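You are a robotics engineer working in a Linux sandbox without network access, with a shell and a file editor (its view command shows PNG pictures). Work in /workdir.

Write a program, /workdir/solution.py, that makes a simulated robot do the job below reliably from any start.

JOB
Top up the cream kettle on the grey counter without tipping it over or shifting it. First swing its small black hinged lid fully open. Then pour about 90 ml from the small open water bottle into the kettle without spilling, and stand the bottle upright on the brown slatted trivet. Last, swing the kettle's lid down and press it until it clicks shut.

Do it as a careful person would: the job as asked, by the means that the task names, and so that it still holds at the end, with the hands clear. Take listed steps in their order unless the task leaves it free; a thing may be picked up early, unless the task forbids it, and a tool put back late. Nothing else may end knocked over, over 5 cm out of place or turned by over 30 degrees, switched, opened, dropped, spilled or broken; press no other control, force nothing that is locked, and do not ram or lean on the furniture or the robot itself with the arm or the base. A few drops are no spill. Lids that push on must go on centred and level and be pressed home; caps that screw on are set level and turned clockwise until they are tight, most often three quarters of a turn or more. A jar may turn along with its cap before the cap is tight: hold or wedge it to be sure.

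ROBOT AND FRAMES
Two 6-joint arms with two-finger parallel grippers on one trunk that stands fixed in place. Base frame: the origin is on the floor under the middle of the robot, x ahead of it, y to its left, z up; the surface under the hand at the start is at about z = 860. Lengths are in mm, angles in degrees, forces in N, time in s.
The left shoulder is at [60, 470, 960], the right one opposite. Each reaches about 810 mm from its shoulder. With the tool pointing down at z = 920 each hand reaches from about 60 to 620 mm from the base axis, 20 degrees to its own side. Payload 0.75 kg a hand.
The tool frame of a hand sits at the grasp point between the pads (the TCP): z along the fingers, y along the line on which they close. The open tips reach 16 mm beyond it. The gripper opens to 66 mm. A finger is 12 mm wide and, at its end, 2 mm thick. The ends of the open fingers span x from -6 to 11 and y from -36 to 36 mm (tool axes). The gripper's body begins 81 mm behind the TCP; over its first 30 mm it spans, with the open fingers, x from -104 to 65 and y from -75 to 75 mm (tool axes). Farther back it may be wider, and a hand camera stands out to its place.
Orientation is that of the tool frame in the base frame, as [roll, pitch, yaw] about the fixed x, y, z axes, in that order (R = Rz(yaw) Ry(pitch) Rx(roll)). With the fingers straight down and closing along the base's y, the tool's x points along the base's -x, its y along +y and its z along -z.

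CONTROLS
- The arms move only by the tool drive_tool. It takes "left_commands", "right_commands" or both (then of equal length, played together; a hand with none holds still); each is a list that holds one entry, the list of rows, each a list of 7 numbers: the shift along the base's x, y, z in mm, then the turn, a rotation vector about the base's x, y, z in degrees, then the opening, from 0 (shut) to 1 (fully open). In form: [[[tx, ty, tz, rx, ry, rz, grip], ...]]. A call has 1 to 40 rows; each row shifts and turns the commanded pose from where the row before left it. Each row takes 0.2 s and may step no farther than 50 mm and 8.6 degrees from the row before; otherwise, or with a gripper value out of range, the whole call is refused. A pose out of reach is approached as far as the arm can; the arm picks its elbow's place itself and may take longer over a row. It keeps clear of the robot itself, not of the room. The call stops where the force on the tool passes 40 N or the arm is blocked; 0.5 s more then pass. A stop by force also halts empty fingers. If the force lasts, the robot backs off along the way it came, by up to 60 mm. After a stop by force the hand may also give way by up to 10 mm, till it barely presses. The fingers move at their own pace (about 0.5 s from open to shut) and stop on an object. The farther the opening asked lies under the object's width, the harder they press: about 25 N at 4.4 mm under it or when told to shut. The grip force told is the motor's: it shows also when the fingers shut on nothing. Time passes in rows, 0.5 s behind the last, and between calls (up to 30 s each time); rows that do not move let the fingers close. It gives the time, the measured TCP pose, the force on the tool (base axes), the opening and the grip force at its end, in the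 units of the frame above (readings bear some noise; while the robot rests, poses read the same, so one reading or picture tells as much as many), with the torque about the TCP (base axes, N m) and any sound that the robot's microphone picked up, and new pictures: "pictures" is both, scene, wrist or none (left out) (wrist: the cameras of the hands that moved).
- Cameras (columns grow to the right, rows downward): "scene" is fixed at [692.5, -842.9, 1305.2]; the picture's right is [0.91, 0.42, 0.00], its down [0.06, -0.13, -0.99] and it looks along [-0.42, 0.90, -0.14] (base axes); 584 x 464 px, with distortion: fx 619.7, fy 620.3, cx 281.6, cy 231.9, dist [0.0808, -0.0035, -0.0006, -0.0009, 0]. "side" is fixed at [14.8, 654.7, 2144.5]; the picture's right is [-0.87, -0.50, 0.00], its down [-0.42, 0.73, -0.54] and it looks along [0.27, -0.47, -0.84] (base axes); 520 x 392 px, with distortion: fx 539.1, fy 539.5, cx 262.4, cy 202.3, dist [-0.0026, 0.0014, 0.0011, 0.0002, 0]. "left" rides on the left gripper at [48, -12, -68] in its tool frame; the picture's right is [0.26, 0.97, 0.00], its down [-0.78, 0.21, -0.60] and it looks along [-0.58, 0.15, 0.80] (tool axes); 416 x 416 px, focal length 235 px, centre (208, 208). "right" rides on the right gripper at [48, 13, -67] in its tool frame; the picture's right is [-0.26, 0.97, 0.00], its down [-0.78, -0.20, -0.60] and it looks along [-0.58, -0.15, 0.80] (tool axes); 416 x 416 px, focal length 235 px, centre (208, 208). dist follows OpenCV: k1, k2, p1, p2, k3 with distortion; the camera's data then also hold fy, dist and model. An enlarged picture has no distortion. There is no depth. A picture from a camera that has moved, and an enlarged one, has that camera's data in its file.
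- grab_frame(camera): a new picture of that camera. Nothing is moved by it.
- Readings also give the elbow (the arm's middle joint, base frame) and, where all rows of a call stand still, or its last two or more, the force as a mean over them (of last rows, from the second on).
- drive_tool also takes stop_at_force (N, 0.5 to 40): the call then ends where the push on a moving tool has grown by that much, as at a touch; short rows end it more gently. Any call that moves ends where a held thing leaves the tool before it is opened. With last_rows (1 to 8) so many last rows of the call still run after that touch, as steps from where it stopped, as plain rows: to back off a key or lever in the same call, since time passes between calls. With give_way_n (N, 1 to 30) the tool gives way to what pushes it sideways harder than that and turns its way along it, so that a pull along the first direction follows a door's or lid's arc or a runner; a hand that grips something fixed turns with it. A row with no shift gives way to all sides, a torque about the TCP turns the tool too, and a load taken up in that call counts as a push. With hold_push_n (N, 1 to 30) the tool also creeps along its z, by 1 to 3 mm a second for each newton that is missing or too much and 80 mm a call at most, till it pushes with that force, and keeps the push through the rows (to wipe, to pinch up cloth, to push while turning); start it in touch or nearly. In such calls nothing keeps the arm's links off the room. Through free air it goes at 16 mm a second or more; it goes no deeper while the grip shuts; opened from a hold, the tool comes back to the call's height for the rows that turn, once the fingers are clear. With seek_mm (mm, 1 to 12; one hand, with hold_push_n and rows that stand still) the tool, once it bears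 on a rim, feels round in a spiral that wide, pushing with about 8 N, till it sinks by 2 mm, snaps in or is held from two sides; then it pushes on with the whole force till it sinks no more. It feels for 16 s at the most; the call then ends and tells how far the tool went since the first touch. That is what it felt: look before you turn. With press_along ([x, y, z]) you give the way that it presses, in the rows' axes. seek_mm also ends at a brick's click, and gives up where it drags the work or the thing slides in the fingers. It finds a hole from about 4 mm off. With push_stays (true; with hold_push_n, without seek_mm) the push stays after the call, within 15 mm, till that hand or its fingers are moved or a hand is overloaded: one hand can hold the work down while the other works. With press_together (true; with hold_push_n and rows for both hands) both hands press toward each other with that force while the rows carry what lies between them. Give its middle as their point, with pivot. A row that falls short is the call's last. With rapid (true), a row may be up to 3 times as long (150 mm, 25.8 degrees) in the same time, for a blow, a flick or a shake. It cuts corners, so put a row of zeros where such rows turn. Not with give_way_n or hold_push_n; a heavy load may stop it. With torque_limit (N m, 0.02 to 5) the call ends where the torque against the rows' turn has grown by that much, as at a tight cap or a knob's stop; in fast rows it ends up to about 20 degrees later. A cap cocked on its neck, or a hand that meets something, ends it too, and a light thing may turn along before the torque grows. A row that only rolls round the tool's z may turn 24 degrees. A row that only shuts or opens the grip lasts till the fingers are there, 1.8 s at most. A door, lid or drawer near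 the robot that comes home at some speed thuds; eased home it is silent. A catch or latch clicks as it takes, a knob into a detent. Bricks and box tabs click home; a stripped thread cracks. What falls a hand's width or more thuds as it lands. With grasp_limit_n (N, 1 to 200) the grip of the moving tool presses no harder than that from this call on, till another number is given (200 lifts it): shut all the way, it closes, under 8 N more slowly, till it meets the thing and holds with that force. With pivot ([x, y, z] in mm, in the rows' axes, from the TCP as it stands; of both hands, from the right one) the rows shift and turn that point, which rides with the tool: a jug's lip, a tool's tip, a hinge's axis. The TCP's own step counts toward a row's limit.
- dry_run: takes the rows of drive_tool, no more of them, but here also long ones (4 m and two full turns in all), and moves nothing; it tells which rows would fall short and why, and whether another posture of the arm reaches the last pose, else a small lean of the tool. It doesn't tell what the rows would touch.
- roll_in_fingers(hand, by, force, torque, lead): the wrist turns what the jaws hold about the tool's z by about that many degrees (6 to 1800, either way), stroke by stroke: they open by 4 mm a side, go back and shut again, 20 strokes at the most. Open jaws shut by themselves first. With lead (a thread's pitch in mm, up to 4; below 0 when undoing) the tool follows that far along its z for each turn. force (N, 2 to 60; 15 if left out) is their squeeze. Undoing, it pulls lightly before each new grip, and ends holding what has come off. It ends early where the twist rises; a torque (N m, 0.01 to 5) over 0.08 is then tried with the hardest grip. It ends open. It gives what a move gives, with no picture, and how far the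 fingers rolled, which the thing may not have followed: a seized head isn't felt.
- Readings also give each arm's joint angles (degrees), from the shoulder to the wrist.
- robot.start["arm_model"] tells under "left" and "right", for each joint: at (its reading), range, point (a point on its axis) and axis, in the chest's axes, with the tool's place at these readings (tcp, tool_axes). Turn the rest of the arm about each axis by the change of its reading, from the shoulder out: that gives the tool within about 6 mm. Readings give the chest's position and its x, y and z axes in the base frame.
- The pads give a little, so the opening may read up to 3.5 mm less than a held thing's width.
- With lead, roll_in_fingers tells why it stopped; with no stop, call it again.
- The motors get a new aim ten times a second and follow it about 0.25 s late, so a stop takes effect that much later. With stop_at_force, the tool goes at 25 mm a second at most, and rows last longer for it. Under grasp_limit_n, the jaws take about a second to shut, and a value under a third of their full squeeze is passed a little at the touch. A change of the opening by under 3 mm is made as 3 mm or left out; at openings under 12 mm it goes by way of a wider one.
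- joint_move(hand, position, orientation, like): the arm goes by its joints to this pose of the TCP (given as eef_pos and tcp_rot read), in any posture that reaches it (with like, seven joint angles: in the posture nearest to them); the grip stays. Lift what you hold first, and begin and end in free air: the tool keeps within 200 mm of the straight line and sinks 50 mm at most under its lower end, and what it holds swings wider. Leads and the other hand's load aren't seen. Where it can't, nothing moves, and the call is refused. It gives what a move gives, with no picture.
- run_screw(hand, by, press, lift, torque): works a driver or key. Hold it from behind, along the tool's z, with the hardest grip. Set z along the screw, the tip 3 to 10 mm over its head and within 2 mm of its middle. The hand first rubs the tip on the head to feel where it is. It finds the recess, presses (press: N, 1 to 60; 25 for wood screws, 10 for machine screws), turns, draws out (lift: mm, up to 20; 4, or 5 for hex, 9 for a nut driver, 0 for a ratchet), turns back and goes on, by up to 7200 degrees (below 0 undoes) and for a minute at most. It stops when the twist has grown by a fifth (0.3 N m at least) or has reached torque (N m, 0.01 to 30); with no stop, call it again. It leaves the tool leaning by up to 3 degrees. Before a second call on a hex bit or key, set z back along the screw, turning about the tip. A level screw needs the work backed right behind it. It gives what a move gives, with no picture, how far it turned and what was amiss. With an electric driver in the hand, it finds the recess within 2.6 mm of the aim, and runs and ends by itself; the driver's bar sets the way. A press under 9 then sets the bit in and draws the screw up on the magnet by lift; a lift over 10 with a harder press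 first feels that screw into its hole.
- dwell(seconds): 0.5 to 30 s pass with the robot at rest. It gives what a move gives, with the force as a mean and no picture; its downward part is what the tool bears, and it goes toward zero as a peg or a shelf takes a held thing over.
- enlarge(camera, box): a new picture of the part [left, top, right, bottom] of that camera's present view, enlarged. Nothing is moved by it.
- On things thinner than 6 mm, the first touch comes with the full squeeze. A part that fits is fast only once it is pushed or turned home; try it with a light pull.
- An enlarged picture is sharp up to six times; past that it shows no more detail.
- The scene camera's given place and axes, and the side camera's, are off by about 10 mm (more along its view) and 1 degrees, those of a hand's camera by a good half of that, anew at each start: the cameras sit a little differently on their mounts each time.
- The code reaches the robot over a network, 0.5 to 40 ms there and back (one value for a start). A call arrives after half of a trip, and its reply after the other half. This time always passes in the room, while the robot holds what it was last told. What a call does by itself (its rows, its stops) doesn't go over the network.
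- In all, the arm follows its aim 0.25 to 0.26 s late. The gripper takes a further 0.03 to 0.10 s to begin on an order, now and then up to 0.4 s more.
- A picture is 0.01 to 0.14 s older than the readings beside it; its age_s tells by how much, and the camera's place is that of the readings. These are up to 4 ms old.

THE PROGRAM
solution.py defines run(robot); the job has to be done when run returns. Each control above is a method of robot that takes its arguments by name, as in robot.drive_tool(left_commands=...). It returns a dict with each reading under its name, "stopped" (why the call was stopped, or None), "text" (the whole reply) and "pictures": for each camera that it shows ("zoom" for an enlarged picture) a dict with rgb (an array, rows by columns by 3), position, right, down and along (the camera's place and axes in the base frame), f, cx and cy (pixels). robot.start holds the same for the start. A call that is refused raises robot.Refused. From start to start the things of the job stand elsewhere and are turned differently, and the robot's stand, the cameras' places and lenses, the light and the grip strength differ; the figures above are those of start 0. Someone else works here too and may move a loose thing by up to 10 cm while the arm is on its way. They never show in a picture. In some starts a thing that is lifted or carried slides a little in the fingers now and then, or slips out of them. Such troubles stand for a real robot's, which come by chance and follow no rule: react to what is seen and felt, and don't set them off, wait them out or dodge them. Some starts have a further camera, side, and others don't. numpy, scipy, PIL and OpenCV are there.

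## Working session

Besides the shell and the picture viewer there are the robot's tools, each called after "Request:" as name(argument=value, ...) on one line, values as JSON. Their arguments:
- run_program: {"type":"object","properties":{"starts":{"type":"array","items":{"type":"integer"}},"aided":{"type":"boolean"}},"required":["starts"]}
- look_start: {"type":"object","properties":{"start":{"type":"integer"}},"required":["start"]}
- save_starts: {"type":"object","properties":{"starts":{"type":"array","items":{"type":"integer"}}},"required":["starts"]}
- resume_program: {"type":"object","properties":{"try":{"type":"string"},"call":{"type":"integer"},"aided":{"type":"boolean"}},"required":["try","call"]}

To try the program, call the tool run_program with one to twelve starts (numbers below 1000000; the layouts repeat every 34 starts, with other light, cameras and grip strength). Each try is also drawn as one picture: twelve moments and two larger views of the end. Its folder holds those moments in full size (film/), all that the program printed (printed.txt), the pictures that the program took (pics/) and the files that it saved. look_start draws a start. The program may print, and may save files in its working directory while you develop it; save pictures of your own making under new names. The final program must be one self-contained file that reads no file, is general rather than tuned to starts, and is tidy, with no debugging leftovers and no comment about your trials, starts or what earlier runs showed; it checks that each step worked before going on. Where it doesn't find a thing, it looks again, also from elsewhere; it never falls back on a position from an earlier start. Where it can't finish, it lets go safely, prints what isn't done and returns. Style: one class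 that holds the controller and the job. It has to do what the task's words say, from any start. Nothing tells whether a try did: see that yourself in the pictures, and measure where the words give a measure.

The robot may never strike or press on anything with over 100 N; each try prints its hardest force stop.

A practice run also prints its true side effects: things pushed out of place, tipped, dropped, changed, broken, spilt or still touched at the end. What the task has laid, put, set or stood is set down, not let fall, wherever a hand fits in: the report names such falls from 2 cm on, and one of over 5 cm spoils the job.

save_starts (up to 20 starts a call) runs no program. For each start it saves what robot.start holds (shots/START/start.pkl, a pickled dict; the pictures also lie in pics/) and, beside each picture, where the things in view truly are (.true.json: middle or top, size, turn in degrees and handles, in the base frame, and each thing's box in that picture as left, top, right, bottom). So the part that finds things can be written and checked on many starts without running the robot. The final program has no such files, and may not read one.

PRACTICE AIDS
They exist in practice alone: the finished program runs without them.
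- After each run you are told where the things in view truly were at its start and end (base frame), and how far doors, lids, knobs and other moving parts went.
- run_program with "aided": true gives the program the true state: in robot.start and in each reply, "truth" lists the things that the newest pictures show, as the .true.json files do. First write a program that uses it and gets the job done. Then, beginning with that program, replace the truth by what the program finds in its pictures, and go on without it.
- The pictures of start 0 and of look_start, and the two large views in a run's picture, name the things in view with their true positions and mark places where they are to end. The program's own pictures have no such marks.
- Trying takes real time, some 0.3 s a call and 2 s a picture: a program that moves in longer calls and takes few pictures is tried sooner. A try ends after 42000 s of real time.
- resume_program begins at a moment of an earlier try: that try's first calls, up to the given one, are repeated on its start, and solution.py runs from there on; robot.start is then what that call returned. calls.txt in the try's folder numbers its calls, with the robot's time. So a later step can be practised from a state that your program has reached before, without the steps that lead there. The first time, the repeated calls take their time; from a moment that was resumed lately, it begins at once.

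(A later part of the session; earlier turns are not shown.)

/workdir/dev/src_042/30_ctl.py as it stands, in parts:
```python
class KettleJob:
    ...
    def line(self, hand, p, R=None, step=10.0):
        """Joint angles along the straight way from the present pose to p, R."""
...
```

Request:
run_program(starts=[345,351,360,370,358,340,342,346,349,354,363,367])

```text
start 345: the program ran to its end; ended at 514 s after 371 calls; force stops 0; side effects: none; picture: runs/042_start345/film.png
truly, at the start (base frame, mm): kettle lid middle [532.0, -242.0, 1059.0], turned to -0.0 degrees (shut 0.0, open 82.0); small water bottle middle [475.0, 46.0, 964.0], turned 9.0 degrees; kettle middle [560.0, -240.0, 958.0], turned 6.0 degrees; metal trivet middle [334.0, 282.0, 864.0], turned 147.0 degrees; paper cup middle [410.0, 500.0, 890.0], turned 0.0 degrees; bottle cap middle [550.0, 635.0, 1159.0], turned -10.0 degrees; plastic beaker middle [550.0, 635.0, 1145.0], turned 5.0 degrees; tall water bottle middle [550.0, 635.0, 1006.0], turned -10.0 degrees; bottle cap middle [585.0, 750.0, 1174.0], turned -40.0 degrees; washing machine power button middle [309.0, 522.0, 760.0], slid to -0.0 (shut 0.0, open 2.0); washing machine start button middle [309.0, 417.0, 760.0], slid to -0.0 (shut 0.0, open 2.0); kettle switch middle [595.0, -333.0, 882.0], turned to -0.0 degrees (shut 0.0, open 14.0); coffee cup middle [576.0, -660.0, 888.0], turned -110.0 degrees; washing machine program dial middle [301.0, 677.0, 776.0], turned to -0.0 degrees (shut 0.0, open 315.0); grey-capped bottle middle [585.0, 750.0, 1014.0], turned -40.0 degrees; left hot plate heat dial middle [653.0, -485.0, 903.0], turned to 210.0 degrees (shut 210.0, open 0.0)
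truly, at the end (base frame, mm): kettle lid middle [531.0, -243.0, 1059.0], turned to -0.0 degrees (shut 0.0, open 82.0); small water bottle middle [336.0, 272.0, 972.0], turned -16.0 degrees; kettle middle [559.0, -240.0, 958.0], turned 7.0 degrees; metal trivet middle [334.0, 282.0, 864.0], turned 147.0 degrees; paper cup middle [410.0, 500.0, 890.0], turned 0.0 degrees; bottle cap middle [550.0, 635.0, 1159.0], turned -10.0 degrees; plastic beaker middle [550.0, 635.0, 1145.0], turned 5.0 degrees; tall water bottle middle [550.0, 635.0, 1006.0], turned -10.0 degrees; washing machine start button middle [309.0, 417.0, 760.0], slid to -0.0 (shut 0.0, open 2.0); bottle cap middle [585.0, 750.0, 1174.0], turned -40.0 degrees; kettle switch middle [594.0, -333.0, 882.0], turned to 0.0 degrees (shut 0.0, open 14.0); coffee cup middle [576.0, -660.0, 888.0], turned -110.0 degrees; grey-capped bottle middle [585.0, 750.0, 1014.0], turned -40.0 degrees; left hot plate heat dial middle [653.0, -485.0, 903.0], turned to 210.0 degrees (shut 210.0, open 0.0)
truly, parts that move: kettle lid turns from 0 (shut) to 82 (open) degrees: -0 at the start, -0 to 82 on the way, -0 at the end; washing machine power button slides from 0 (shut) to 2 (open) mm: -0 at the start, -0 to -0 on the way, -0 at the end; washing machine start button slides from 0 (shut) to 2 (open) mm: -0 at the start, -0 to -0 on the way, -0 at the end; kettle switch turns from 0 (shut) to 14 (open) degrees: -0 at the start, -0 to -0 on the way, 0 at the end; washing machine program dial turns from 0 (shut) to 315 (open) degrees: -0 at the start, -0 to -0 on the way, -0 at the end; left hot plate heat dial turns from 210 (shut) to 0 (open) degrees: 210 at the start, 210 to 210 on the way, 210 at the end; right hot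 plate heat dial turns from 210 (shut) to 0 (open) degrees: 210 at the start, 210 to 210 on the way, 210 at the end; near wall cupboard door turns from 0 (shut) to 100 (open) degrees: 0 at the start, 0 to 0 on the way, 0 at the end
Done: about 89 ml poured, bottle on the trivet, lid shut.

start 351: the program ran to its end; ended at 460 s after 344 calls; force stops 0; side effects: none; picture: runs/042_start351/film.png
truly, at the start (base frame, mm): kettle lid middle [485.0, -219.0, 1059.0], turned to -0.0 degrees (shut 0.0, open 82.0); small water bottle middle [464.0, 23.0, 964.0], turned 106.0 degrees; kettle middle [512.0, -212.0, 958.0], turned 17.0 degrees; metal trivet middle [336.0, 199.0, 864.0], turned 115.0 degrees; paper cup middle [410.0, 600.0, 890.0], turned 0.0 degrees; coffee cup middle [576.0, -560.0, 888.0], turned -110.0 degrees; washing machine start button middle [309.0, 517.0, 760.0], slid to -0.0 (shut 0.0, open 2.0); tall water bottle middle [550.0, 735.0, 1006.0], turned -10.0 degrees; kettle switch middle [563.0, -298.0, 882.0], turned to -0.0 degrees (shut 0.0, open 14.0); coffee pot middle [539.0, -722.0, 918.0], turned -110.0 degrees; bottle cap middle [600.0, 330.0, 867.0], turned 0.0 degrees; left hot plate heat dial middle [653.0, -385.0, 903.0], turned to 210.0 degrees (shut 210.0, open 0.0)
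truly, at the end (base frame, mm): kettle lid middle [484.0, -220.0, 1059.0], turned to -0.0 degrees (shut 0.0, open 82.0); small water bottle middle [339.0, 191.0, 972.0], turned 89.0 degrees; kettle middle [511.0, -213.0, 958.0], turned 16.0 degrees; metal trivet middle [336.0, 199.0, 864.0], turned 115.0 degrees; paper cup middle [410.0, 600.0, 890.0], turned 0.0 degrees; coffee cup middle [576.0, -560.0, 888.0], turned -110.0 degrees; kettle switch middle [561.0, -299.0, 882.0], turned to 0.0 degrees (shut 0.0, open 14.0); coffee pot middle [539.0, -722.0, 918.0], turned -110.0 degrees; bottle cap middle [600.0, 330.0, 867.0], turned 0.0 degrees; left hot plate heat dial middle [653.0, -385.0, 903.0], turned to 210.0 degrees (shut 210.0, open 0.0)
truly, parts that move: kettle lid turns from 0 (shut) to 82 (open) degrees: -0 at the start, -0 to 82 on the way, -0 at the end; washing machine start button slides from 0 (shut) to 2 (open) mm: -0 at the start, -0 to -0 on the way, -0 at the end; kettle switch turns from 0 (shut) to 14 (open) degrees: -0 at the start, -0 to -0 on the way, 0 at the end; left hot plate heat dial turns from 210 (shut) to 0 (open) degrees: 210 at the start, 210 to 210 on the way, 210 at the end; right hot plate heat dial turns from 210 (shut) to 0 (open) degrees: 210 at the start, 210 to 210 on the way, 210 at the end; near wall cupboard door turns from 0 (shut) to 100 (open) degrees: 0 at the start, 0 to 0 on the way, 0 at the end; wide glazed door handle turns from 0 (shut) to 35 (open) degrees: -0 at the start, -0 to -0 on the way, -0 at the end; pale wall cupboard door turns from 0 (shut) to 100 (open) degrees: 0 at the start, 0 to 0 on the way, 0 at the end
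Done: about 97 ml poured, bottle on the trivet, lid shut.

start 360: the program ran to its end; ended at 503 s after 371 calls; force stops 0; side effects: none; picture: runs/042_start360/film.png
truly, at the start (base frame, mm): kettle lid middle [602.0, -180.0, 1059.0], turned to -0.0 degrees (shut 0.0, open 82.0); small water bottle middle [625.0, 3.0, 964.0], turned 108.0 degrees; kettle middle [629.0, -172.0, 958.0], turned 18.0 degrees; metal trivet middle [544.0, 217.0, 864.0], turned 34.0 degrees; paper cup middle [510.0, 500.0, 890.0], turned 0.0 degrees; bottle cap middle [650.0, 635.0, 1159.0], turned -10.0 degrees; plastic beaker middle [650.0, 635.0, 1145.0], turned 5.0 degrees; washing machine power button middle [409.0, 522.0, 760.0], slid to -0.0 (shut 0.0, open 2.0); washing machine start button middle [409.0, 417.0, 760.0], slid to -0.0 (shut 0.0, open 2.0); tall water bottle middle [650.0, 635.0, 1006.0], turned -10.0 degrees; washing machine program dial middle [401.0, 677.0, 776.0], turned to -0.0 degrees (shut 0.0, open 315.0)
truly, at the end (base frame, mm): kettle lid middle [600.0, -181.0, 1059.0], turned to -0.0 degrees (shut 0.0, open 82.0); small water bottle middle [539.0, 206.0, 972.0], turned 129.0 degrees; kettle middle [626.0, -173.0, 958.0], turned 18.0 degrees; metal trivet middle [544.0, 217.0, 864.0], turned 34.0 degrees; paper cup middle [510.0, 500.0, 890.0], turned 0.0 degrees; bottle cap middle [650.0, 635.0, 1159.0], turned -10.0 degrees; plastic beaker middle [650.0, 635.0, 1145.0], turned 5.0 degrees; tall water bottle middle [650.0, 635.0, 1006.0], turned -10.0 degrees; washing machine program dial middle [401.0, 677.0, 776.0], turned to -0.0 degrees (shut 0.0, open 315.0)
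truly, parts that move: kettle lid turns from 0 (shut) to 82 (open) degrees: -0 at the start, -0 to 82 on the way, -0 at the end; washing machine power button slides from 0 (shut) to 2 (open) mm: -0 at the start, -0 to -0 on the way, -0 at the end; washing machine start button slides from 0 (shut) to 2 (open) mm: -0 at the start, -0 to -0 on the way, -0 at the end; washing machine program dial turns from 0 (shut) to 315 (open) degrees: -0 at the start, -0 to -0 on the way, -0 at the end; left hot plate heat dial turns from 210 (shut) to 0 (open) degrees: 210 at the start, 210 to 210 on the way, 210 at the end; kettle switch turns from 0 (shut) to 14 (open) degrees: -0 at the start, -0 to -0 on the way, 0 at the end; pale wall cupboard door turns from 0 (shut) to 100 (open) degrees: 0 at the start, 0 to 0 on the way, 0 at the end; right hot plate heat dial turns from 210 (shut) to 0 (open) degrees: 210 at the start, 210 to 210 on the way, 210 at the end
Done: about 86 ml poured, bottle on the trivet, lid shut.

start 370: the program ran to its end; ended at 452 s after 332 calls; force stops 0; side effects: none; picture: runs/042_start370/film.png
truly, at the start (base frame, mm): kettle lid middle [542.0, -264.0, 1059.0], turned to -0.0 degrees (shut 0.0, open 82.0); small water bottle middle [524.0, 69.0, 964.0], turned 79.0 degrees; kettle middle [570.0, -266.0, 958.0], turned -4.0 degrees; metal trivet middle [467.0, 252.0, 864.0], turned -37.0 degrees; paper cup middle [460.0, 550.0, 890.0], turned 0.0 degrees; bottle cap middle [600.0, 685.0, 1159.0], turned -10.0 degrees; plastic beaker middle [600.0, 685.0, 1145.0], turned 5.0 degrees; washing machine start button middle [359.0, 467.0, 760.0], slid to -0.0 (shut 0.0, open 2.0); tall water bottle middle [600.0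, 685.0, 1006.0], turned -10.0 degrees; kettle switch middle [588.0, -364.0, 882.0], turned to -0.0 degrees (shut 0.0, open 14.0); washing machine power button middle [359.0, 572.0, 760.0], slid to -0.0 (shut 0.0, open 2.0); coffee cup middle [626.0, -610.0, 888.0], turned -110.0 degrees
truly, at the end (base frame, mm): kettle lid middle [542.0, -264.0, 1059.0], turned to -0.0 degrees (shut 0.0, open 82.0); small water bottle middle [462.0, 240.0, 972.0], turned 90.0 degrees; kettle middle [569.0, -266.0, 958.0], turned -3.0 degrees; metal trivet middle [467.0, 252.0, 864.0], turned -37.0 degrees; paper cup middle [460.0, 550.0, 890.0], turned 0.0 degrees; bottle cap middle [600.0, 685.0, 1159.0], turned -10.0 degrees; plastic beaker middle [600.0, 685.0, 1145.0], turned 5.0 degrees; kettle switch middle [588.0, -364.0, 882.0], turned to 0.0 degrees (shut 0.0, open 14.0); tall water bottle middle [600.0, 685.0, 1006.0], turned -10.0 degrees; coffee cup middle [626.0, -610.0, 888.0], turned -110.0 degrees
truly, parts that move: kettle lid turns from 0 (shut) to 82 (open) degrees: -0 at the start, -0 to 82 on the way, -0 at the end; washing machine start button slides from 0 (shut) to 2 (open) mm: -0 at the start, -0 to -0 on the way, -0 at the end; kettle switch turns from 0 (shut) to 14 (open) degrees: -0 at the start, -0 to -0 on the way, 0 at the end; washing machine power button slides from 0 (shut) to 2 (open) mm: -0 at the start, -0 to -0 on the way, -0 at the end; left hot plate heat dial turns from 210 (shut) to 0 (open) degrees: 210 at the start, 210 to 210 on the way, 210 at the end; right hot plate heat dial turns from 210 (shut) to 0 (open) degrees: 210 at the start, 210 to 210 on the way, 210 at the end; washing machine program dial turns from 0 (shut) to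 315 (open) degrees: -0 at the start, -0 to -0 on the way, -0 at the end; near wall cupboard door turns from 0 (shut) to 100 (open) degrees: 0 at the start, 0 to 0 on the way, 0 at the end
Done: about 95 ml poured, bottle on the trivet, lid shut.

start 358: the program ran to its end; ended at 444 s after 323 calls; force stops 0; side effects: none; picture: runs/042_start358/film.png
truly, at the start (base frame, mm): kettle lid middle [562.0, -55.0, 1059.0], turned to -0.0 degrees (shut 0.0, open 82.0); small water bottle middle [421.0, 60.0, 964.0], turned 141.0 degrees; kettle middle [563.0, -27.0, 958.0], turned 90.0 degrees; metal trivet middle [405.0, 265.0, 864.0], turned -33.0 degrees; paper cup middle [410.0, 550.0, 890.0], turned 0.0 degrees; bottle cap middle [550.0, 685.0, 1159.0], turned -10.0 degrees; plastic beaker middle [550.0, 685.0, 1145.0], turned 5.0 degrees; tall water bottle middle [550.0, 685.0, 1006.0], turned -10.0 degrees; washing machine start button middle [309.0, 467.0, 760.0], slid to -0.0 (shut 0.0, open 2.0); washing machine power button middle [309.0, 572.0, 760.0], slid to -0.0 (shut 0.0, open 2.0); coffee cup middle [576.0, -610.0, 888.0], turned -110.0 degrees; bottle cap middle [585.0, 800.0, 1174.0], turned -40.0 degrees; left hot plate heat dial middle [653.0, -435.0, 903.0], turned to 210.0 degrees (shut 210.0, open 0.0); coffee pot middle [539.0, -772.0, 918.0], turned -110.0 degrees
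truly, at the end (base frame, mm): kettle lid middle [556.0, -60.0, 1059.0], turned to -0.0 degrees (shut 0.0, open 82.0); small water bottle middle [402.0, 270.0, 972.0], turned 159.0 degrees; kettle middle [559.0, -32.0, 958.0], turned 85.0 degrees; metal trivet middle [405.0, 265.0, 864.0], turned -33.0 degrees; paper cup middle [410.0, 550.0, 890.0], turned 0.0 degrees; bottle cap middle [550.0, 685.0, 1159.0], turned -10.0 degrees; plastic beaker middle [550.0, 685.0, 1145.0], turned 5.0 degrees; tall water bottle middle [550.0, 685.0, 1006.0], turned -10.0 degrees; coffee cup middle [576.0, -610.0, 888.0], turned -110.0 degrees; bottle cap middle [585.0, 800.0, 1174.0], turned -40.0 degrees; left hot plate heat dial middle [653.0, -435.0, 903.0], turned to 210.0 degrees (shut 210.0, open 0.0)
truly, parts that move: kettle lid turns from 0 (shut) to 82 (open) degrees: -0 at the start, -0 to 82 on the way, -0 at the end; washing machine start button slides from 0 (shut) to 2 (open) mm: -0 at the start, -0 to -0 on the way, -0 at the end; washing machine power button slides from 0 (shut) to 2 (open) mm: -0 at the start, -0 to -0 on the way, -0 at the end; left hot plate heat dial turns from 210 (shut) to 0 (open) degrees: 210 at the start, 210 to 210 on the way, 210 at the end; kettle switch turns from 0 (shut) to 14 (open) degrees: -0 at the start, -0 to -0 on the way, 0 at the end; near wall cupboard door turns from 0 (shut) to 100 (open) degrees: 0 at the start, 0 to 0 on the way, 0 at the end
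Done: about 92 ml poured, bottle on the trivet, lid shut.

start 340: the program ran to its end; ended at 385 s after 278 calls; force stops 0; side effects: none; picture: runs/042_start340/film.png
truly, at the start (base frame, mm): kettle lid middle [423.0, -88.0, 1059.0], turned to -0.0 degrees (shut 0.0, open 82.0); small water bottle middle [582.0, 151.0, 964.0], turned 112.0 degrees; kettle middle [443.0, -68.0, 958.0], turned 46.0 degrees; metal trivet middle [405.0, 226.0, 864.0], turned -137.0 degrees; paper cup middle [360.0, 650.0, 890.0], turned 0.0 degrees; coffee cup middle [526.0, -510.0, 888.0], turned -110.0 degrees; coffee pot middle [489.0, -672.0, 918.0], turned -110.0 degrees; bottle cap middle [500.0, 785.0, 1159.0], turned -10.0 degrees; plastic beaker middle [500.0, 785.0, 1145.0], turned 5.0 degrees; bottle cap middle [550.0, 380.0, 867.0], turned 0.0 degrees; right hot plate heat dial middle [603.0, -565.0, 903.0], turned to 210.0 degrees (shut 210.0, open 0.0); tall water bottle middle [500.0, 785.0, 1006.0], turned -10.0 degrees; left hot plate heat dial middle [603.0, -335.0, 903.0], turned to 210.0 degrees (shut 210.0, open 0.0); wide glazed door handle middle [395.0, -868.0, 994.0], turned to -0.0 degrees (shut 0.0, open 35.0)
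truly, at the end (base frame, mm): kettle lid middle [421.0, -88.0, 1059.0], turned to -0.0 degrees (shut 0.0, open 82.0); small water bottle middle [404.0, 223.0, 972.0], turned 101.0 degrees; kettle middle [441.0, -69.0, 958.0], turned 46.0 degrees; metal trivet middle [405.0, 226.0, 864.0], turned -137.0 degrees; coffee cup middle [526.0, -510.0, 888.0], turned -110.0 degrees; coffee pot middle [489.0, -672.0, 918.0], turned -110.0 degrees; bottle cap middle [500.0, 785.0, 1159.0], turned -10.0 degrees; plastic beaker middle [500.0, 785.0, 1145.0], turned 5.0 degrees; bottle cap middle [550.0, 380.0, 867.0], turned 0.0 degrees; right hot plate heat dial middle [603.0, -565.0, 903.0], turned to 210.0 degrees (shut 210.0, open 0.0); tall water bottle middle [500.0, 785.0, 1006.0], turned -10.0 degrees; left hot plate heat dial middle [603.0, -335.0, 903.0], turned to 210.0 degrees (shut 210.0, open 0.0); wide glazed door handle middle [395.0, -868.0, 994.0], turned to -0.0 degrees (shut 0.0, open 35.0)
truly, parts that move: kettle lid turns from 0 (shut) to 82 (open) degrees: -0 at the start, -0 to 82 on the way, -0 at the end; right hot plate heat dial turns from 210 (shut) to 0 (open) degrees: 210 at the start, 210 to 210 on the way, 210 at the end; left hot plate heat dial turns from 210 (shut) to 0 (open) degrees: 210 at the start, 210 to 210 on the way, 210 at the end; wide glazed door handle turns from 0 (shut) to 35 (open) degrees: -0 at the start, -0 to -0 on the way, -0 at the end; kettle switch turns from 0 (shut) to 14 (open) degrees: -0 at the start, -0 to -0 on the way, 0 at the end; near wall cupboard door turns from 0 (shut) to 100 (open) degrees: 0 at the start, 0 to 0 on the way, 0 at the end; counter top drawer slides from 0 (shut) to 384 (open) mm: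 0 at the start, 0 to 0 on the way, 0 at the end
Done: about 92 ml poured, bottle on the trivet, lid shut.

start 342: the program ran to its end; ended at 516 s after 396 calls; force stops 0; side effects: none; picture: runs/042_start342/film.png
truly, at the start (base frame, mm): kettle lid middle [600.0, -307.0, 1059.0], turned to -0.0 degrees (shut 0.0, open 82.0); small water bottle middle [660.0, 134.0, 964.0], turned 28.0 degrees; kettle middle [594.0, -279.0, 958.0], turned 103.0 degrees; metal trivet middle [388.0, 228.0, 864.0], turned 143.0 degrees; paper cup middle [460.0, 500.0, 890.0], turned 0.0 degrees; bottle cap middle [600.0, 635.0, 1159.0], turned -10.0 degrees; plastic beaker middle [600.0, 635.0, 1145.0], turned 5.0 degrees; tall water bottle middle [600.0, 635.0, 1006.0], turned -10.0 degrees; washing machine power button middle [359.0, 522.0, 760.0], slid to -0.0 (shut 0.0, open 2.0); washing machine start button middle [359.0, 417.0, 760.0], slid to -0.0 (shut 0.0, open 2.0); bottle cap middle [635.0, 750.0, 1174.0], turned -40.0 degrees; washing machine program dial middle [351.0, 677.0, 776.0], turned to -0.0 degrees (shut 0.0, open 315.0)
truly, at the end (base frame, mm): kettle lid middle [598.0, -307.0, 1059.0], turned to -0.0 degrees (shut 0.0, open 82.0); small water bottle middle [391.0, 219.0, 972.0], turned 35.0 degrees; kettle middle [593.0, -280.0, 958.0], turned 102.0 degrees; metal trivet middle [388.0, 228.0, 864.0], turned 143.0 degrees; paper cup middle [460.0, 500.0, 890.0], turned 0.0 degrees; bottle cap middle [600.0, 635.0, 1159.0], turned -10.0 degrees; plastic beaker middle [600.0, 635.0, 1145.0], turned 5.0 degrees; tall water bottle middle [600.0, 635.0, 1006.0], turned -10.0 degrees; washing machine start button middle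 [359.0, 417.0, 760.0], slid to -0.0 (shut 0.0, open 2.0); bottle cap middle [635.0, 750.0, 1174.0], turned -40.0 degrees; washing machine program dial middle [351.0, 677.0, 776.0], turned to -0.0 degrees (shut 0.0, open 315.0)
truly, parts that move: kettle lid turns from 0 (shut) to 82 (open) degrees: -0 at the start, -0 to 82 on the way, -0 at the end; washing machine power button slides from 0 (shut) to 2 (open) mm: -0 at the start, -0 to -0 on the way, -0 at the end; washing machine start button slides from 0 (shut) to 2 (open) mm: -0 at the start, -0 to -0 on the way, -0 at the end; washing machine program dial turns from 0 (shut) to 315 (open) degrees: -0 at the start, -0 to -0 on the way, -0 at the end; left hot plate heat dial turns from 210 (shut) to 0 (open) degrees: 210 at the start, 210 to 210 on the way, 210 at the end; kettle switch turns from 0 (shut) to 14 (open) degrees: -0 at the start, -0 to -0 on the way, 0 at the end; right hot plate heat dial turns from 210 (shut) to 0 (open) degrees: 210 at the start, 210 to 210 on the way, 210 at the end; counter top drawer slides from 0 (shut) to 384 (open) mm: 0 at the start, 0 to 0 on the way, 0 at the end
Done: about 89 ml poured, bottle on the trivet, lid shut.

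start 346: the program ran to its end; ended at 444 s after 326 calls; force stops 0; side effects: none; picture: runs/042_start346/film.png
truly, at the start (base frame, mm): kettle lid middle [522.0, -128.0, 1059.0], turned to -0.0 degrees (shut 0.0, open 82.0); small water bottle middle [364.0, 55.0, 964.0], turned -155.0 degrees; kettle middle [525.0, -156.0, 958.0], turned -83.0 degrees; metal trivet middle [399.0, 270.0, 864.0], turned 112.0 degrees; bottle cap middle [500.0, 635.0, 1159.0], turned -10.0 degrees; plastic beaker middle [500.0, 635.0, 1145.0], turned 5.0 degrees; paper cup middle [360.0, 500.0, 890.0], turned 0.0 degrees; tall water bottle middle [500.0, 635.0, 1006.0], turned -10.0 degrees; bottle cap middle [535.0, 750.0, 1174.0], turned -40.0 degrees; left hot plate heat dial middle [603.0, -485.0, 903.0], turned to 210.0 degrees (shut 210.0, open 0.0); coffee cup middle [526.0, -660.0, 888.0], turned -110.0 degrees; washing machine start button middle [259.0, 417.0, 760.0], slid to -0.0 (shut 0.0, open 2.0); grey-capped bottle middle [535.0, 750.0, 1014.0], turned -40.0 degrees; kettle switch middle [432.0, -192.0, 882.0], turned to -0.0 degrees (shut 0.0, open 14.0); washing machine program dial middle [251.0, 677.0, 776.0], turned to -0.0 degrees (shut 0.0, open 315.0); bottle cap middle [510.0, 860.0, 1134.0], turned -30.0 degrees
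truly, at the end (base frame, mm): kettle lid middle [520.0, -126.0, 1059.0], turned to -0.0 degrees (shut 0.0, open 82.0); small water bottle middle [397.0, 261.0, 972.0], turned -119.0 degrees; kettle middle [523.0, -154.0, 958.0], turned -83.0 degrees; metal trivet middle [399.0, 270.0, 864.0], turned 112.0 degrees; bottle cap middle [500.0, 635.0, 1159.0], turned -10.0 degrees; plastic beaker middle [500.0, 635.0, 1145.0], turned 5.0 degrees; paper cup middle [360.0, 500.0, 890.0], turned 0.0 degrees; tall water bottle middle [500.0, 635.0, 1006.0], turned -10.0 degrees; bottle cap middle [535.0, 750.0, 1174.0], turned -40.0 degrees; left hot plate heat dial middle [603.0, -485.0, 903.0], turned to 210.0 degrees (shut 210.0, open 0.0); coffee cup middle [526.0, -660.0, 888.0], turned -110.0 degrees; grey-capped bottle middle [535.0, 750.0, 1014.0], turned -40.0 degrees; kettle switch middle [431.0, -190.0, 882.0], turned to 0.0 degrees (shut 0.0, open 14.0); washing machine program dial middle [251.0, 677.0, 776.0], turned to -0.0 degrees (shut 0.0, open 315.0); bottle cap middle [510.0, 860.0, 1134.0], turned -30.0 degrees; bottle cap middle [550.0, 230.0, 867.0], turned 0.0 degrees
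truly, parts that move: kettle lid turns from 0 (shut) to 82 (open) degrees: -0 at the start, -0 to 82 on the way, -0 at the end; left hot plate heat dial turns from 210 (shut) to 0 (open) degrees: 210 at the start, 210 to 210 on the way, 210 at the end; washing machine start button slides from 0 (shut) to 2 (open) mm: -0 at the start, -0 to -0 on the way, -0 at the end; kettle switch turns from 0 (shut) to 14 (open) degrees: -0 at the start, -0 to -0 on the way, 0 at the end; washing machine program dial turns from 0 (shut) to 315 (open) degrees: -0 at the start, -0 to -0 on the way, -0 at the end; near wall cupboard door turns from 0 (shut) to 100 (open) degrees: 0 at the start, 0 to 0 on the way, 0 at the end; pale wall cupboard door turns from 0 (shut) to 100 (open) degrees: 0 at the start, 0 to 0 on the way, 0 at the end; right hot plate heat dial turns from 210 (shut) to 0 (open) degrees: 210 at the start, 210 to 210 on the way, 210 at the end
Done: about 89 ml poured, bottle on the trivet, lid shut.

start 349: the program ran to its end; ended at 428 s after 324 calls; force stops 0; side effects: none; picture: runs/042_start349/film.png
truly, at the start (base frame, mm): kettle lid middle [451.0, -226.0, 1059.0], turned to -0.0 degrees (shut 0.0, open 82.0); small water bottle middle [531.0, -2.0, 964.0], turned 94.0 degrees; kettle middle [464.0, -251.0, 958.0], turned -62.0 degrees; metal trivet middle [384.0, 282.0, 864.0], turned 31.0 degrees; paper cup middle [410.0, 500.0, 890.0], turned 0.0 degrees; bottle cap middle [550.0, 635.0, 1159.0], turned -10.0 degrees; plastic beaker middle [550.0, 635.0, 1145.0], turned 5.0 degrees; kettle switch middle [389.0, -317.0, 882.0], turned to -0.0 degrees (shut 0.0, open 14.0); tall water bottle middle [550.0, 635.0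, 1006.0], turned -10.0 degrees; washing machine power button middle [309.0, 522.0, 760.0], slid to -0.0 (shut 0.0, open 2.0); washing machine start button middle [309.0, 417.0, 760.0], slid to -0.0 (shut 0.0, open 2.0); coffee cup middle [576.0, -660.0, 888.0], turned -110.0 degrees; washing machine program dial middle [301.0, 677.0, 776.0], turned to -0.0 degrees (shut 0.0, open 315.0); grey-capped bottle middle [585.0, 750.0, 1014.0], turned -40.0 degrees; left hot plate heat dial middle [653.0, -485.0, 903.0], turned to 210.0 degrees (shut 210.0, open 0.0)
truly, at the end (base frame, mm): kettle lid middle [450.0, -226.0, 1059.0], turned to -0.0 degrees (shut 0.0, open 82.0); small water bottle middle [379.0, 273.0, 972.0], turned 131.0 degrees; kettle middle [463.0, -251.0, 958.0], turned -62.0 degrees; metal trivet middle [384.0, 282.0, 864.0], turned 32.0 degrees; bottle cap middle [550.0, 635.0, 1159.0], turned -10.0 degrees; plastic beaker middle [550.0, 635.0, 1145.0], turned 5.0 degrees; paper cup middle [410.0, 500.0, 890.0], turned 0.0 degrees; kettle switch middle [388.0, -317.0, 882.0], turned to 0.0 degrees (shut 0.0, open 14.0); tall water bottle middle [550.0, 635.0, 1006.0], turned -10.0 degrees; bottle cap middle [585.0, 750.0, 1174.0], turned -40.0 degrees; washing machine power button middle [309.0, 522.0, 760.0], slid to -0.0 (shut 0.0, open 2.0); coffee cup middle [576.0, -660.0, 888.0], turned -110.0 degrees; grey-capped bottle middle [585.0, 750.0, 1014.0], turned -40.0 degrees; left hot plate heat dial middle [653.0, -485.0, 903.0], turned to 210.0 degrees (shut 210.0, open 0.0); washing machine program dial middle [301.0, 677.0, 776.0], turned to -0.0 degrees (shut 0.0, open 315.0)
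truly, parts that move: kettle lid turns from 0 (shut) to 82 (open) degrees: -0 at the start, -0 to 82 on the way, -0 at the end; kettle switch turns from 0 (shut) to 14 (open) degrees: -0 at the start, -0 to -0 on the way, 0 at the end; washing machine power button slides from 0 (shut) to 2 (open) mm: -0 at the start, -0 to -0 on the way, -0 at the end; washing machine start button slides from 0 (shut) to 2 (open) mm: -0 at the start, -0 to -0 on the way, -0 at the end; washing machine program dial turns from 0 (shut) to 315 (open) degrees: -0 at the start, -0 to -0 on the way, -0 at the end; left hot plate heat dial turns from 210 (shut) to 0 (open) degrees: 210 at the start, 210 to 210 on the way, 210 at the end; near wall cupboard door turns from 0 (shut) to 100 (open) degrees: 0 at the start, 0 to 0 on the way, 0 at the end
Done: about 89 ml poured, bottle on the trivet, lid shut.

start 354: the program ran to its end; ended at 380 s after 284 calls; force stops 0; side effects: none; picture: runs/042_start354/film.png
truly, at the start (base frame, mm): kettle lid middle [445.0, -89.0, 1059.0], turned to -0.0 degrees (shut 0.0, open 82.0); small water bottle middle [637.0, 281.0, 964.0], turned 48.0 degrees; kettle middle [420.0, -102.0, 958.0], turned -152.0 degrees; metal trivet middle [453.0, 368.0, 864.0], turned -75.0 degrees; paper cup middle [460.0, 650.0, 890.0], turned 0.0 degrees; washing machine start button middle [359.0, 567.0, 760.0], slid to -0.0 (shut 0.0, open 2.0); coffee cup middle [626.0, -510.0, 888.0], turned -110.0 degrees; coffee pot middle [589.0, -672.0, 918.0], turned -110.0 degrees; bottle cap middle [600.0, 785.0, 1159.0], turned -10.0 degrees; plastic beaker middle [600.0, 785.0, 1145.0], turned 5.0 degrees
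truly, at the end (base frame, mm): kettle lid middle [446.0, -89.0, 1059.0], turned to -0.0 degrees (shut 0.0, open 82.0); small water bottle middle [448.0, 369.0, 972.0], turned 52.0 degrees; kettle middle [421.0, -102.0, 958.0], turned -151.0 degrees; metal trivet middle [453.0, 368.0, 864.0], turned -75.0 degrees; paper cup middle [460.0, 650.0, 890.0], turned 0.0 degrees; washing machine start button middle [359.0, 567.0, 760.0], slid to -0.0 (shut 0.0, open 2.0); coffee pot middle [589.0, -672.0, 918.0], turned -110.0 degrees; coffee cup middle [626.0, -510.0, 888.0], turned -110.0 degrees; bottle cap middle [600.0, 785.0, 1159.0], turned -10.0 degrees; plastic beaker middle [600.0, 785.0, 1145.0], turned 5.0 degrees
truly, parts that move: kettle lid turns from 0 (shut) to 82 (open) degrees: -0 at the start, -0 to 82 on the way, -0 at the end; washing machine start button slides from 0 (shut) to 2 (open) mm: -0 at the start, -0 to -0 on the way, -0 at the end; kettle switch turns from 0 (shut) to 14 (open) degrees: -0 at the start, -0 to -0 on the way, 0 at the end; left hot plate heat dial turns from 210 (shut) to 0 (open) degrees: 210 at the start, 210 to 210 on the way, 210 at the end; near wall cupboard door turns from 0 (shut) to 100 (open) degrees: 0 at the start, 0 to 0 on the way, 0 at the end; right hot plate heat dial turns from 210 (shut) to 0 (open) degrees: 210 at the start, 210 to 210 on the way, 210 at the end; wide glazed door handle turns from 0 (shut) to 35 (open) degrees: -0 at the start, -0 to -0 on the way, -0 at the end; washing machine program dial turns from 0 (shut) to 315 (open) degrees: -0 at the start, -0 to -0 on the way, -0 at the end
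Done: about 91 ml poured, bottle on the trivet, lid shut.

start 363: the program ran to its end; ended at 416 s after 310 calls; force stops 0; side effects: none; picture: runs/042_start363/film.png
truly, at the start (base frame, mm): kettle lid middle [504.0, 7.0, 1059.0], turned to -0.0 degrees (shut 0.0, open 82.0); small water bottle middle [303.0, 177.0, 964.0], turned -71.0 degrees; kettle middle [478.0, -3.0, 958.0], turned -157.0 degrees; metal trivet middle [332.0, 434.0, 864.0], turned 156.0 degrees; paper cup middle [360.0, 650.0, 890.0], turned 0.0 degrees; coffee cup middle [526.0, -510.0, 888.0], turned -110.0 degrees; coffee pot middle [489.0, -672.0, 918.0], turned -110.0 degrees; bottle cap middle [500.0, 785.0, 1159.0], turned -10.0 degrees; plastic beaker middle [500.0, 785.0, 1145.0], turned 5.0 degrees; bottle cap middle [550.0, 380.0, 867.0], turned 0.0 degrees; right hot plate heat dial middle [603.0, -565.0, 903.0], turned to 210.0 degrees (shut 210.0, open 0.0); tall water bottle middle [500.0, 785.0, 1006.0], turned -10.0 degrees; left hot plate heat dial middle [603.0, -335.0, 903.0], turned to 210.0 degrees (shut 210.0, open 0.0); wide glazed door handle middle [395.0, -868.0, 994.0], turned to -0.0 degrees (shut 0.0, open 35.0)
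truly, at the end (base frame, mm): kettle lid middle [502.0, 8.0, 1059.0], turned to -0.0 degrees (shut 0.0, open 82.0); small water bottle middle [320.0, 433.0, 972.0], turned -7.0 degrees; kettle middle [476.0, -3.0, 958.0], turned -158.0 degrees; metal trivet middle [332.0, 434.0, 864.0], turned 155.0 degrees; paper cup middle [360.0, 650.0, 890.0], turned 0.0 degrees; coffee cup middle [526.0, -510.0, 888.0], turned -110.0 degrees; coffee pot middle [489.0, -672.0, 918.0], turned -110.0 degrees; bottle cap middle [500.0, 785.0, 1159.0], turned -10.0 degrees; plastic beaker middle [500.0, 785.0, 1145.0], turned 5.0 degrees; bottle cap middle [550.0, 380.0, 867.0], turned 0.0 degrees; right hot plate heat dial middle [603.0, -565.0, 903.0], turned to 210.0 degrees (shut 210.0, open 0.0); tall water bottle middle [500.0, 785.0, 1006.0], turned -10.0 degrees; left hot plate heat dial middle [603.0, -335.0, 903.0], turned to 210.0 degrees (shut 210.0, open 0.0); wide glazed door handle middle [395.0, -868.0, 994.0], turned to -0.0 degrees (shut 0.0, open 35.0)
truly, parts that move: kettle lid turns from 0 (shut) to 82 (open) degrees: -0 at the start, -0 to 82 on the way, -0 at the end; right hot plate heat dial turns from 210 (shut) to 0 (open) degrees: 210 at the start, 210 to 210 on the way, 210 at the end; left hot plate heat dial turns from 210 (shut) to 0 (open) degrees: 210 at the start, 210 to 210 on the way, 210 at the end; wide glazed door handle turns from 0 (shut) to 35 (open) degrees: -0 at the start, -0 to -0 on the way, -0 at the end; kettle switch turns from 0 (shut) to 14 (open) degrees: -0 at the start, -0 to -0 on the way, 0 at the end; near wall cupboard door turns from 0 (shut) to 100 (open) degrees: 0 at the start, 0 to 0 on the way, 0 at the end;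 washing machine program dial turns from 0 (shut) to 315 (open) degrees: -0 at the start, -0 to -0 on the way, -0 at the end; washing machine start button slides from 0 (shut) to 2 (open) mm: -0 at the start, -0 to -0 on the way, -0 at the end
Done: about 88 ml poured, bottle on the trivet, lid shut.

start 367: the program ran to its end; ended at 548 s after 408 calls; force stops 0; side effects: none; picture: runs/042_start367/film.png
truly, at the start (base frame, mm): kettle lid middle [626.0, -188.0, 1059.0], turned to -0.0 degrees (shut 0.0, open 82.0); small water bottle middle [636.0, 136.0, 964.0], turned 121.0 degrees; kettle middle [599.0, -179.0, 958.0], turned 163.0 degrees; metal trivet middle [433.0, 257.0, 864.0], turned -22.0 degrees; paper cup middle [460.0, 500.0, 890.0], turned 0.0 degrees; bottle cap middle [600.0, 635.0, 1159.0], turned -10.0 degrees; plastic beaker middle [600.0, 635.0, 1145.0], turned 5.0 degrees; tall water bottle middle [600.0, 635.0, 1006.0], turned -10.0 degrees; washing machine power button middle [359.0, 522.0, 760.0], slid to -0.0 (shut 0.0, open 2.0); washing machine start button middle [359.0, 417.0, 760.0], slid to -0.0 (shut 0.0, open 2.0); washing machine program dial middle [351.0, 677.0, 776.0], turned to -0.0 degrees (shut 0.0, open 315.0)
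truly, at the end (base frame, mm): kettle lid middle [626.0, -189.0, 1059.0], turned to -0.0 degrees (shut 0.0, open 82.0); small water bottle middle [430.0, 251.0, 972.0], turned 121.0 degrees; kettle middle [600.0, -180.0, 958.0], turned 164.0 degrees; metal trivet middle [433.0, 257.0, 864.0], turned -22.0 degrees; paper cup middle [460.0, 500.0, 890.0], turned 0.0 degrees; bottle cap middle [600.0, 635.0, 1159.0], turned -10.0 degrees; plastic beaker middle [600.0, 635.0, 1145.0], turned 5.0 degrees; tall water bottle middle [600.0, 635.0, 1006.0], turned -10.0 degrees; washing machine start button middle [359.0, 417.0, 760.0], slid to -0.0 (shut 0.0, open 2.0); washing machine program dial middle [351.0, 677.0, 776.0], turned to -0.0 degrees (shut 0.0, open 315.0)
truly, parts that move: kettle lid turns from 0 (shut) to 82 (open) degrees: -0 at the start, -0 to 82 on the way, -0 at the end; washing machine power button slides from 0 (shut) to 2 (open) mm: -0 at the start, -0 to -0 on the way, -0 at the end; washing machine start button slides from 0 (shut) to 2 (open) mm: -0 at the start, -0 to -0 on the way, -0 at the end; washing machine program dial turns from 0 (shut) to 315 (open) degrees: -0 at the start, -0 to -0 on the way, -0 at the end; left hot plate heat dial turns from 210 (shut) to 0 (open) degrees: 210 at the start, 210 to 210 on the way, 210 at the end; kettle switch turns from 0 (shut) to 14 (open) degrees: -0 at the start, -0 to -0 on the way, 0 at the end; near wall cupboard door turns from 0 (shut) to 100 (open) degrees: 0 at the start, 0 to 0 on the way, 0 at the end; pale wall cupboard door turns from 0 (shut) to 100 (open) degrees: 0 at the start, 0 to 0 on the way, 0 at the end
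Done: about 90 ml poured, bottle on the trivet, lid shut.
```

```bash
cd /workdir && cmp solution.py dev/solution_042.py && cmp solution.py runs/042_start358/solution.py && echo same && for d in runs/042_start*; do echo "${d##*_}: $(cat $d/printed.txt | tr '\n' ' ')"; done; ls runs/042_start358 runs/042_start358/film; ls runs/042_start358/pics | wc -l; ls runs/042_start358/pics | grep zoom | grep png | tr '\n' ' '
```

```text
same
start340: Done: about 92 ml poured, bottle on the trivet, lid shut. 
start342: Done: about 89 ml poured, bottle on the trivet, lid shut. 
start345: Done: about 89 ml poured, bottle on the trivet, lid shut. 
start346: Done: about 89 ml poured, bottle on the trivet, lid shut. 
start349: Done: about 89 ml poured, bottle on the trivet, lid shut. 
start351: Done: about 97 ml poured, bottle on the trivet, lid shut. 
start354: Done: about 91 ml poured, bottle on the trivet, lid shut. 
start358: Done: about 92 ml poured, bottle on the trivet, lid shut. 
start360: Done: about 86 ml poured, bottle on the trivet, lid shut. 
start363: Done: about 88 ml poured, bottle on the trivet, lid shut. 
start367: Done: about 90 ml poured, bottle on the trivet, lid shut. 
start370: Done: about 95 ml poured, bottle on the trivet, lid shut. 
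runs/042_start358:
calls.txt
film
film.png
pics
printed.txt
solution.py

runs/042_start358/film:
00_0s.png
01_24s.png
02_49s.png
03_72s.png
04_94s.png
05_120s.png
06_152s.png
07_191s.png
08_240s.png
09_298s.png
10_371s.png
11_444s.png
146
052_zoom.png 101_zoom.png 103_zoom.png 133_zoom.png 136_zoom.png 146_zoom.png 148_zoom.png 150_zoom.png 210_zoom.png 213_zoom.png 215_zoom.png 251_zoom.png 254_zoom.png 256_zoom.png 282_zoom.png 285_zoom.png 287_zoom.png 295_zoom.png 364_zoom.png 
```

View /workdir/runs/042_start358/film.png

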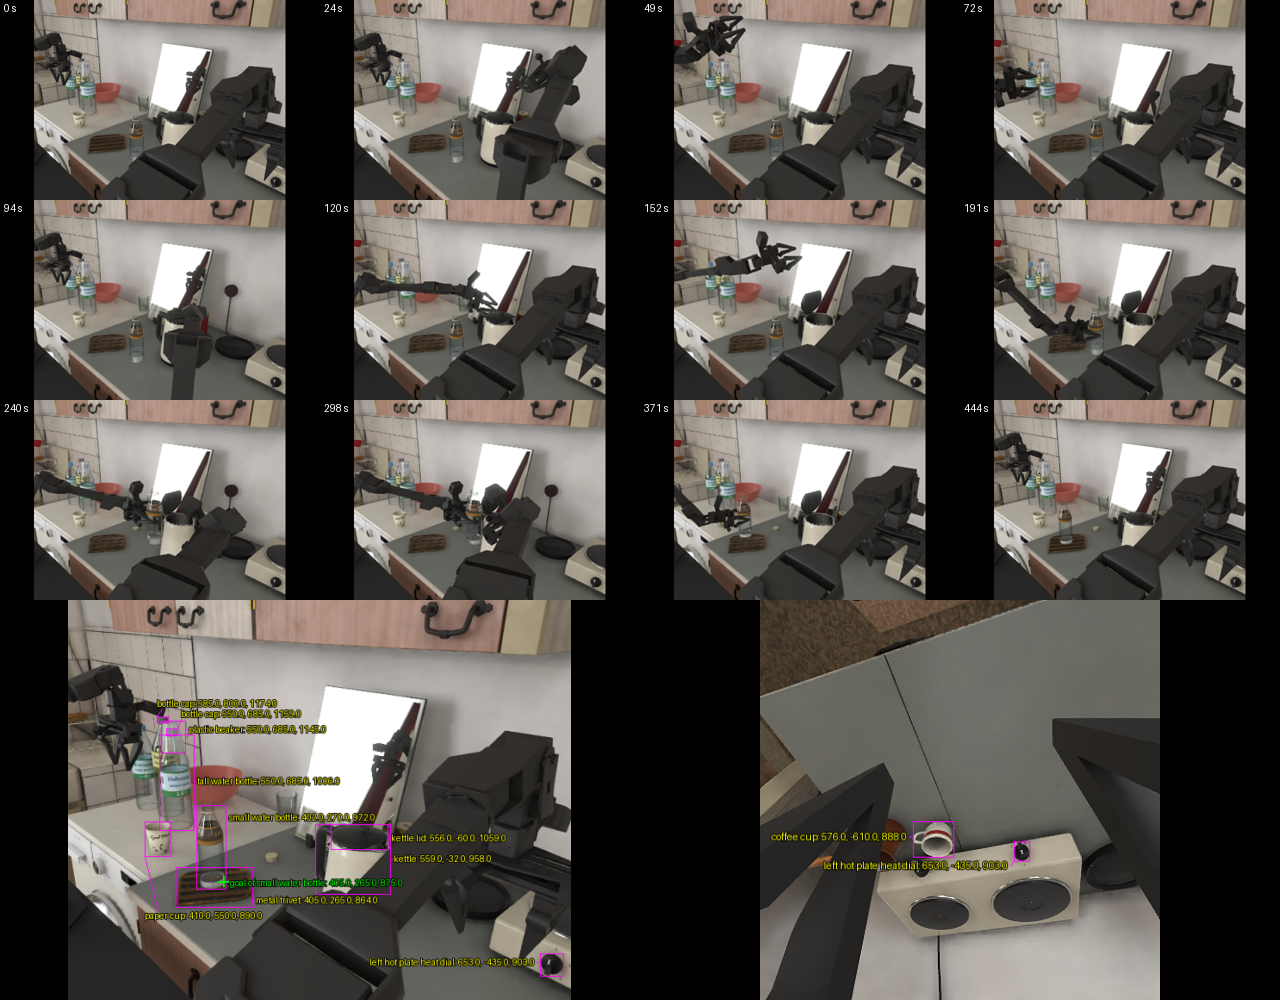

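```bash
cd /workdir && python3 - <<'E'
import glob, cv2, numpy as np
tiles=[]
for d in sorted(glob.glob('runs/042_start*')):
    im=cv2.imread(sorted(glob.glob(d+'/film/*.png'))[-1]); im=im[150:420,40:520]
    im=cv2.resize(im,(420,236)); cv2.putText(im,d[-3:],(4,18),0,0.6,(0,255,255),2); tiles.append(im)
cv2.imwrite('pics/ends_042.png',np.vstack([np.hstack(tiles[i:i+3]) for i in range(0,12,3)]))
rows=[]
for s in (351,360):
    fs=sorted(glob.glob(f'runs/042_start{s}/pics/*_zoom.png')); print(s,[f[-12:-9] for f in fs])
E
```

```text
351 ['049', '106', '108', '132', '142', '146', '151', '210', '212', '214', '248', '251', '253', '363', '385']
360 ['055', '099', '126', '133', '136', '138', '198', '200', '203', '236', '239', '241', '272', '274', '276', '386', '388', '390', '414']
```

View /workdir/pics/ends_042.png

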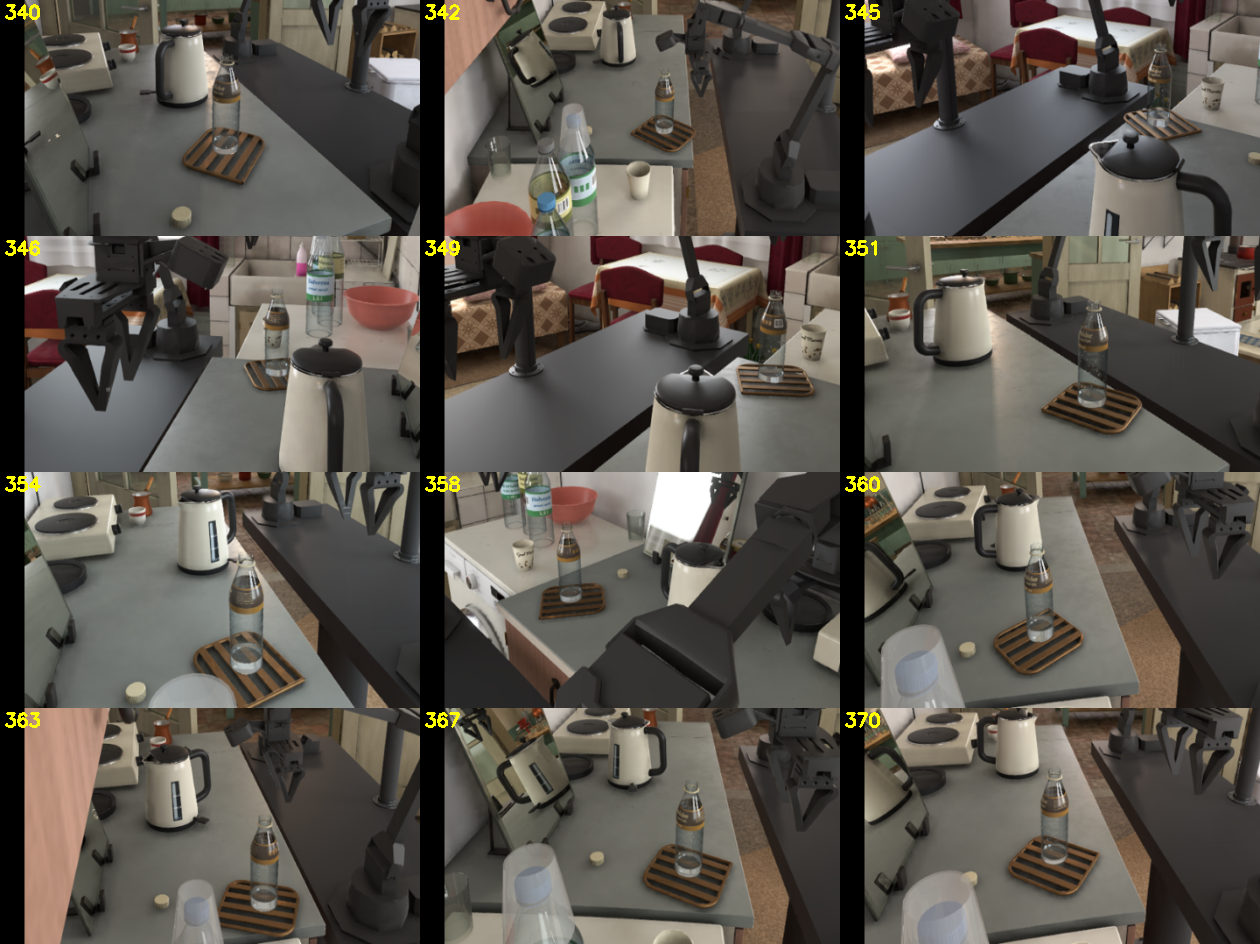

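```bash
cd /workdir && python3 - <<'E'
import cv2, numpy as np
rows=[]
for s,ns in ((351,('142','146','251','253')),(360,('133','136','274','276'))):
    t=[]
    for i,n in enumerate(ns):
        im=cv2.imread(f'runs/042_start{s}/pics/{n}_zoom.png'); im=cv2.resize(im,(600,600),interpolation=cv2.INTER_CUBIC)[:,140:460].copy()
        for y in range(0,600,20): cv2.line(im,(0,y),(12 if y%100 else 26,y),(0,255,255),1)
        cv2.putText(im,f'{s} '+('before' if i<2 else 'after'),(40,20),0,0.6,(0,255,255),2); t.append(im)
    rows.append(np.hstack(t))
cv2.imwrite('pics/levels_042.png',np.vstack(rows))
E
```

```text
(no output)
```

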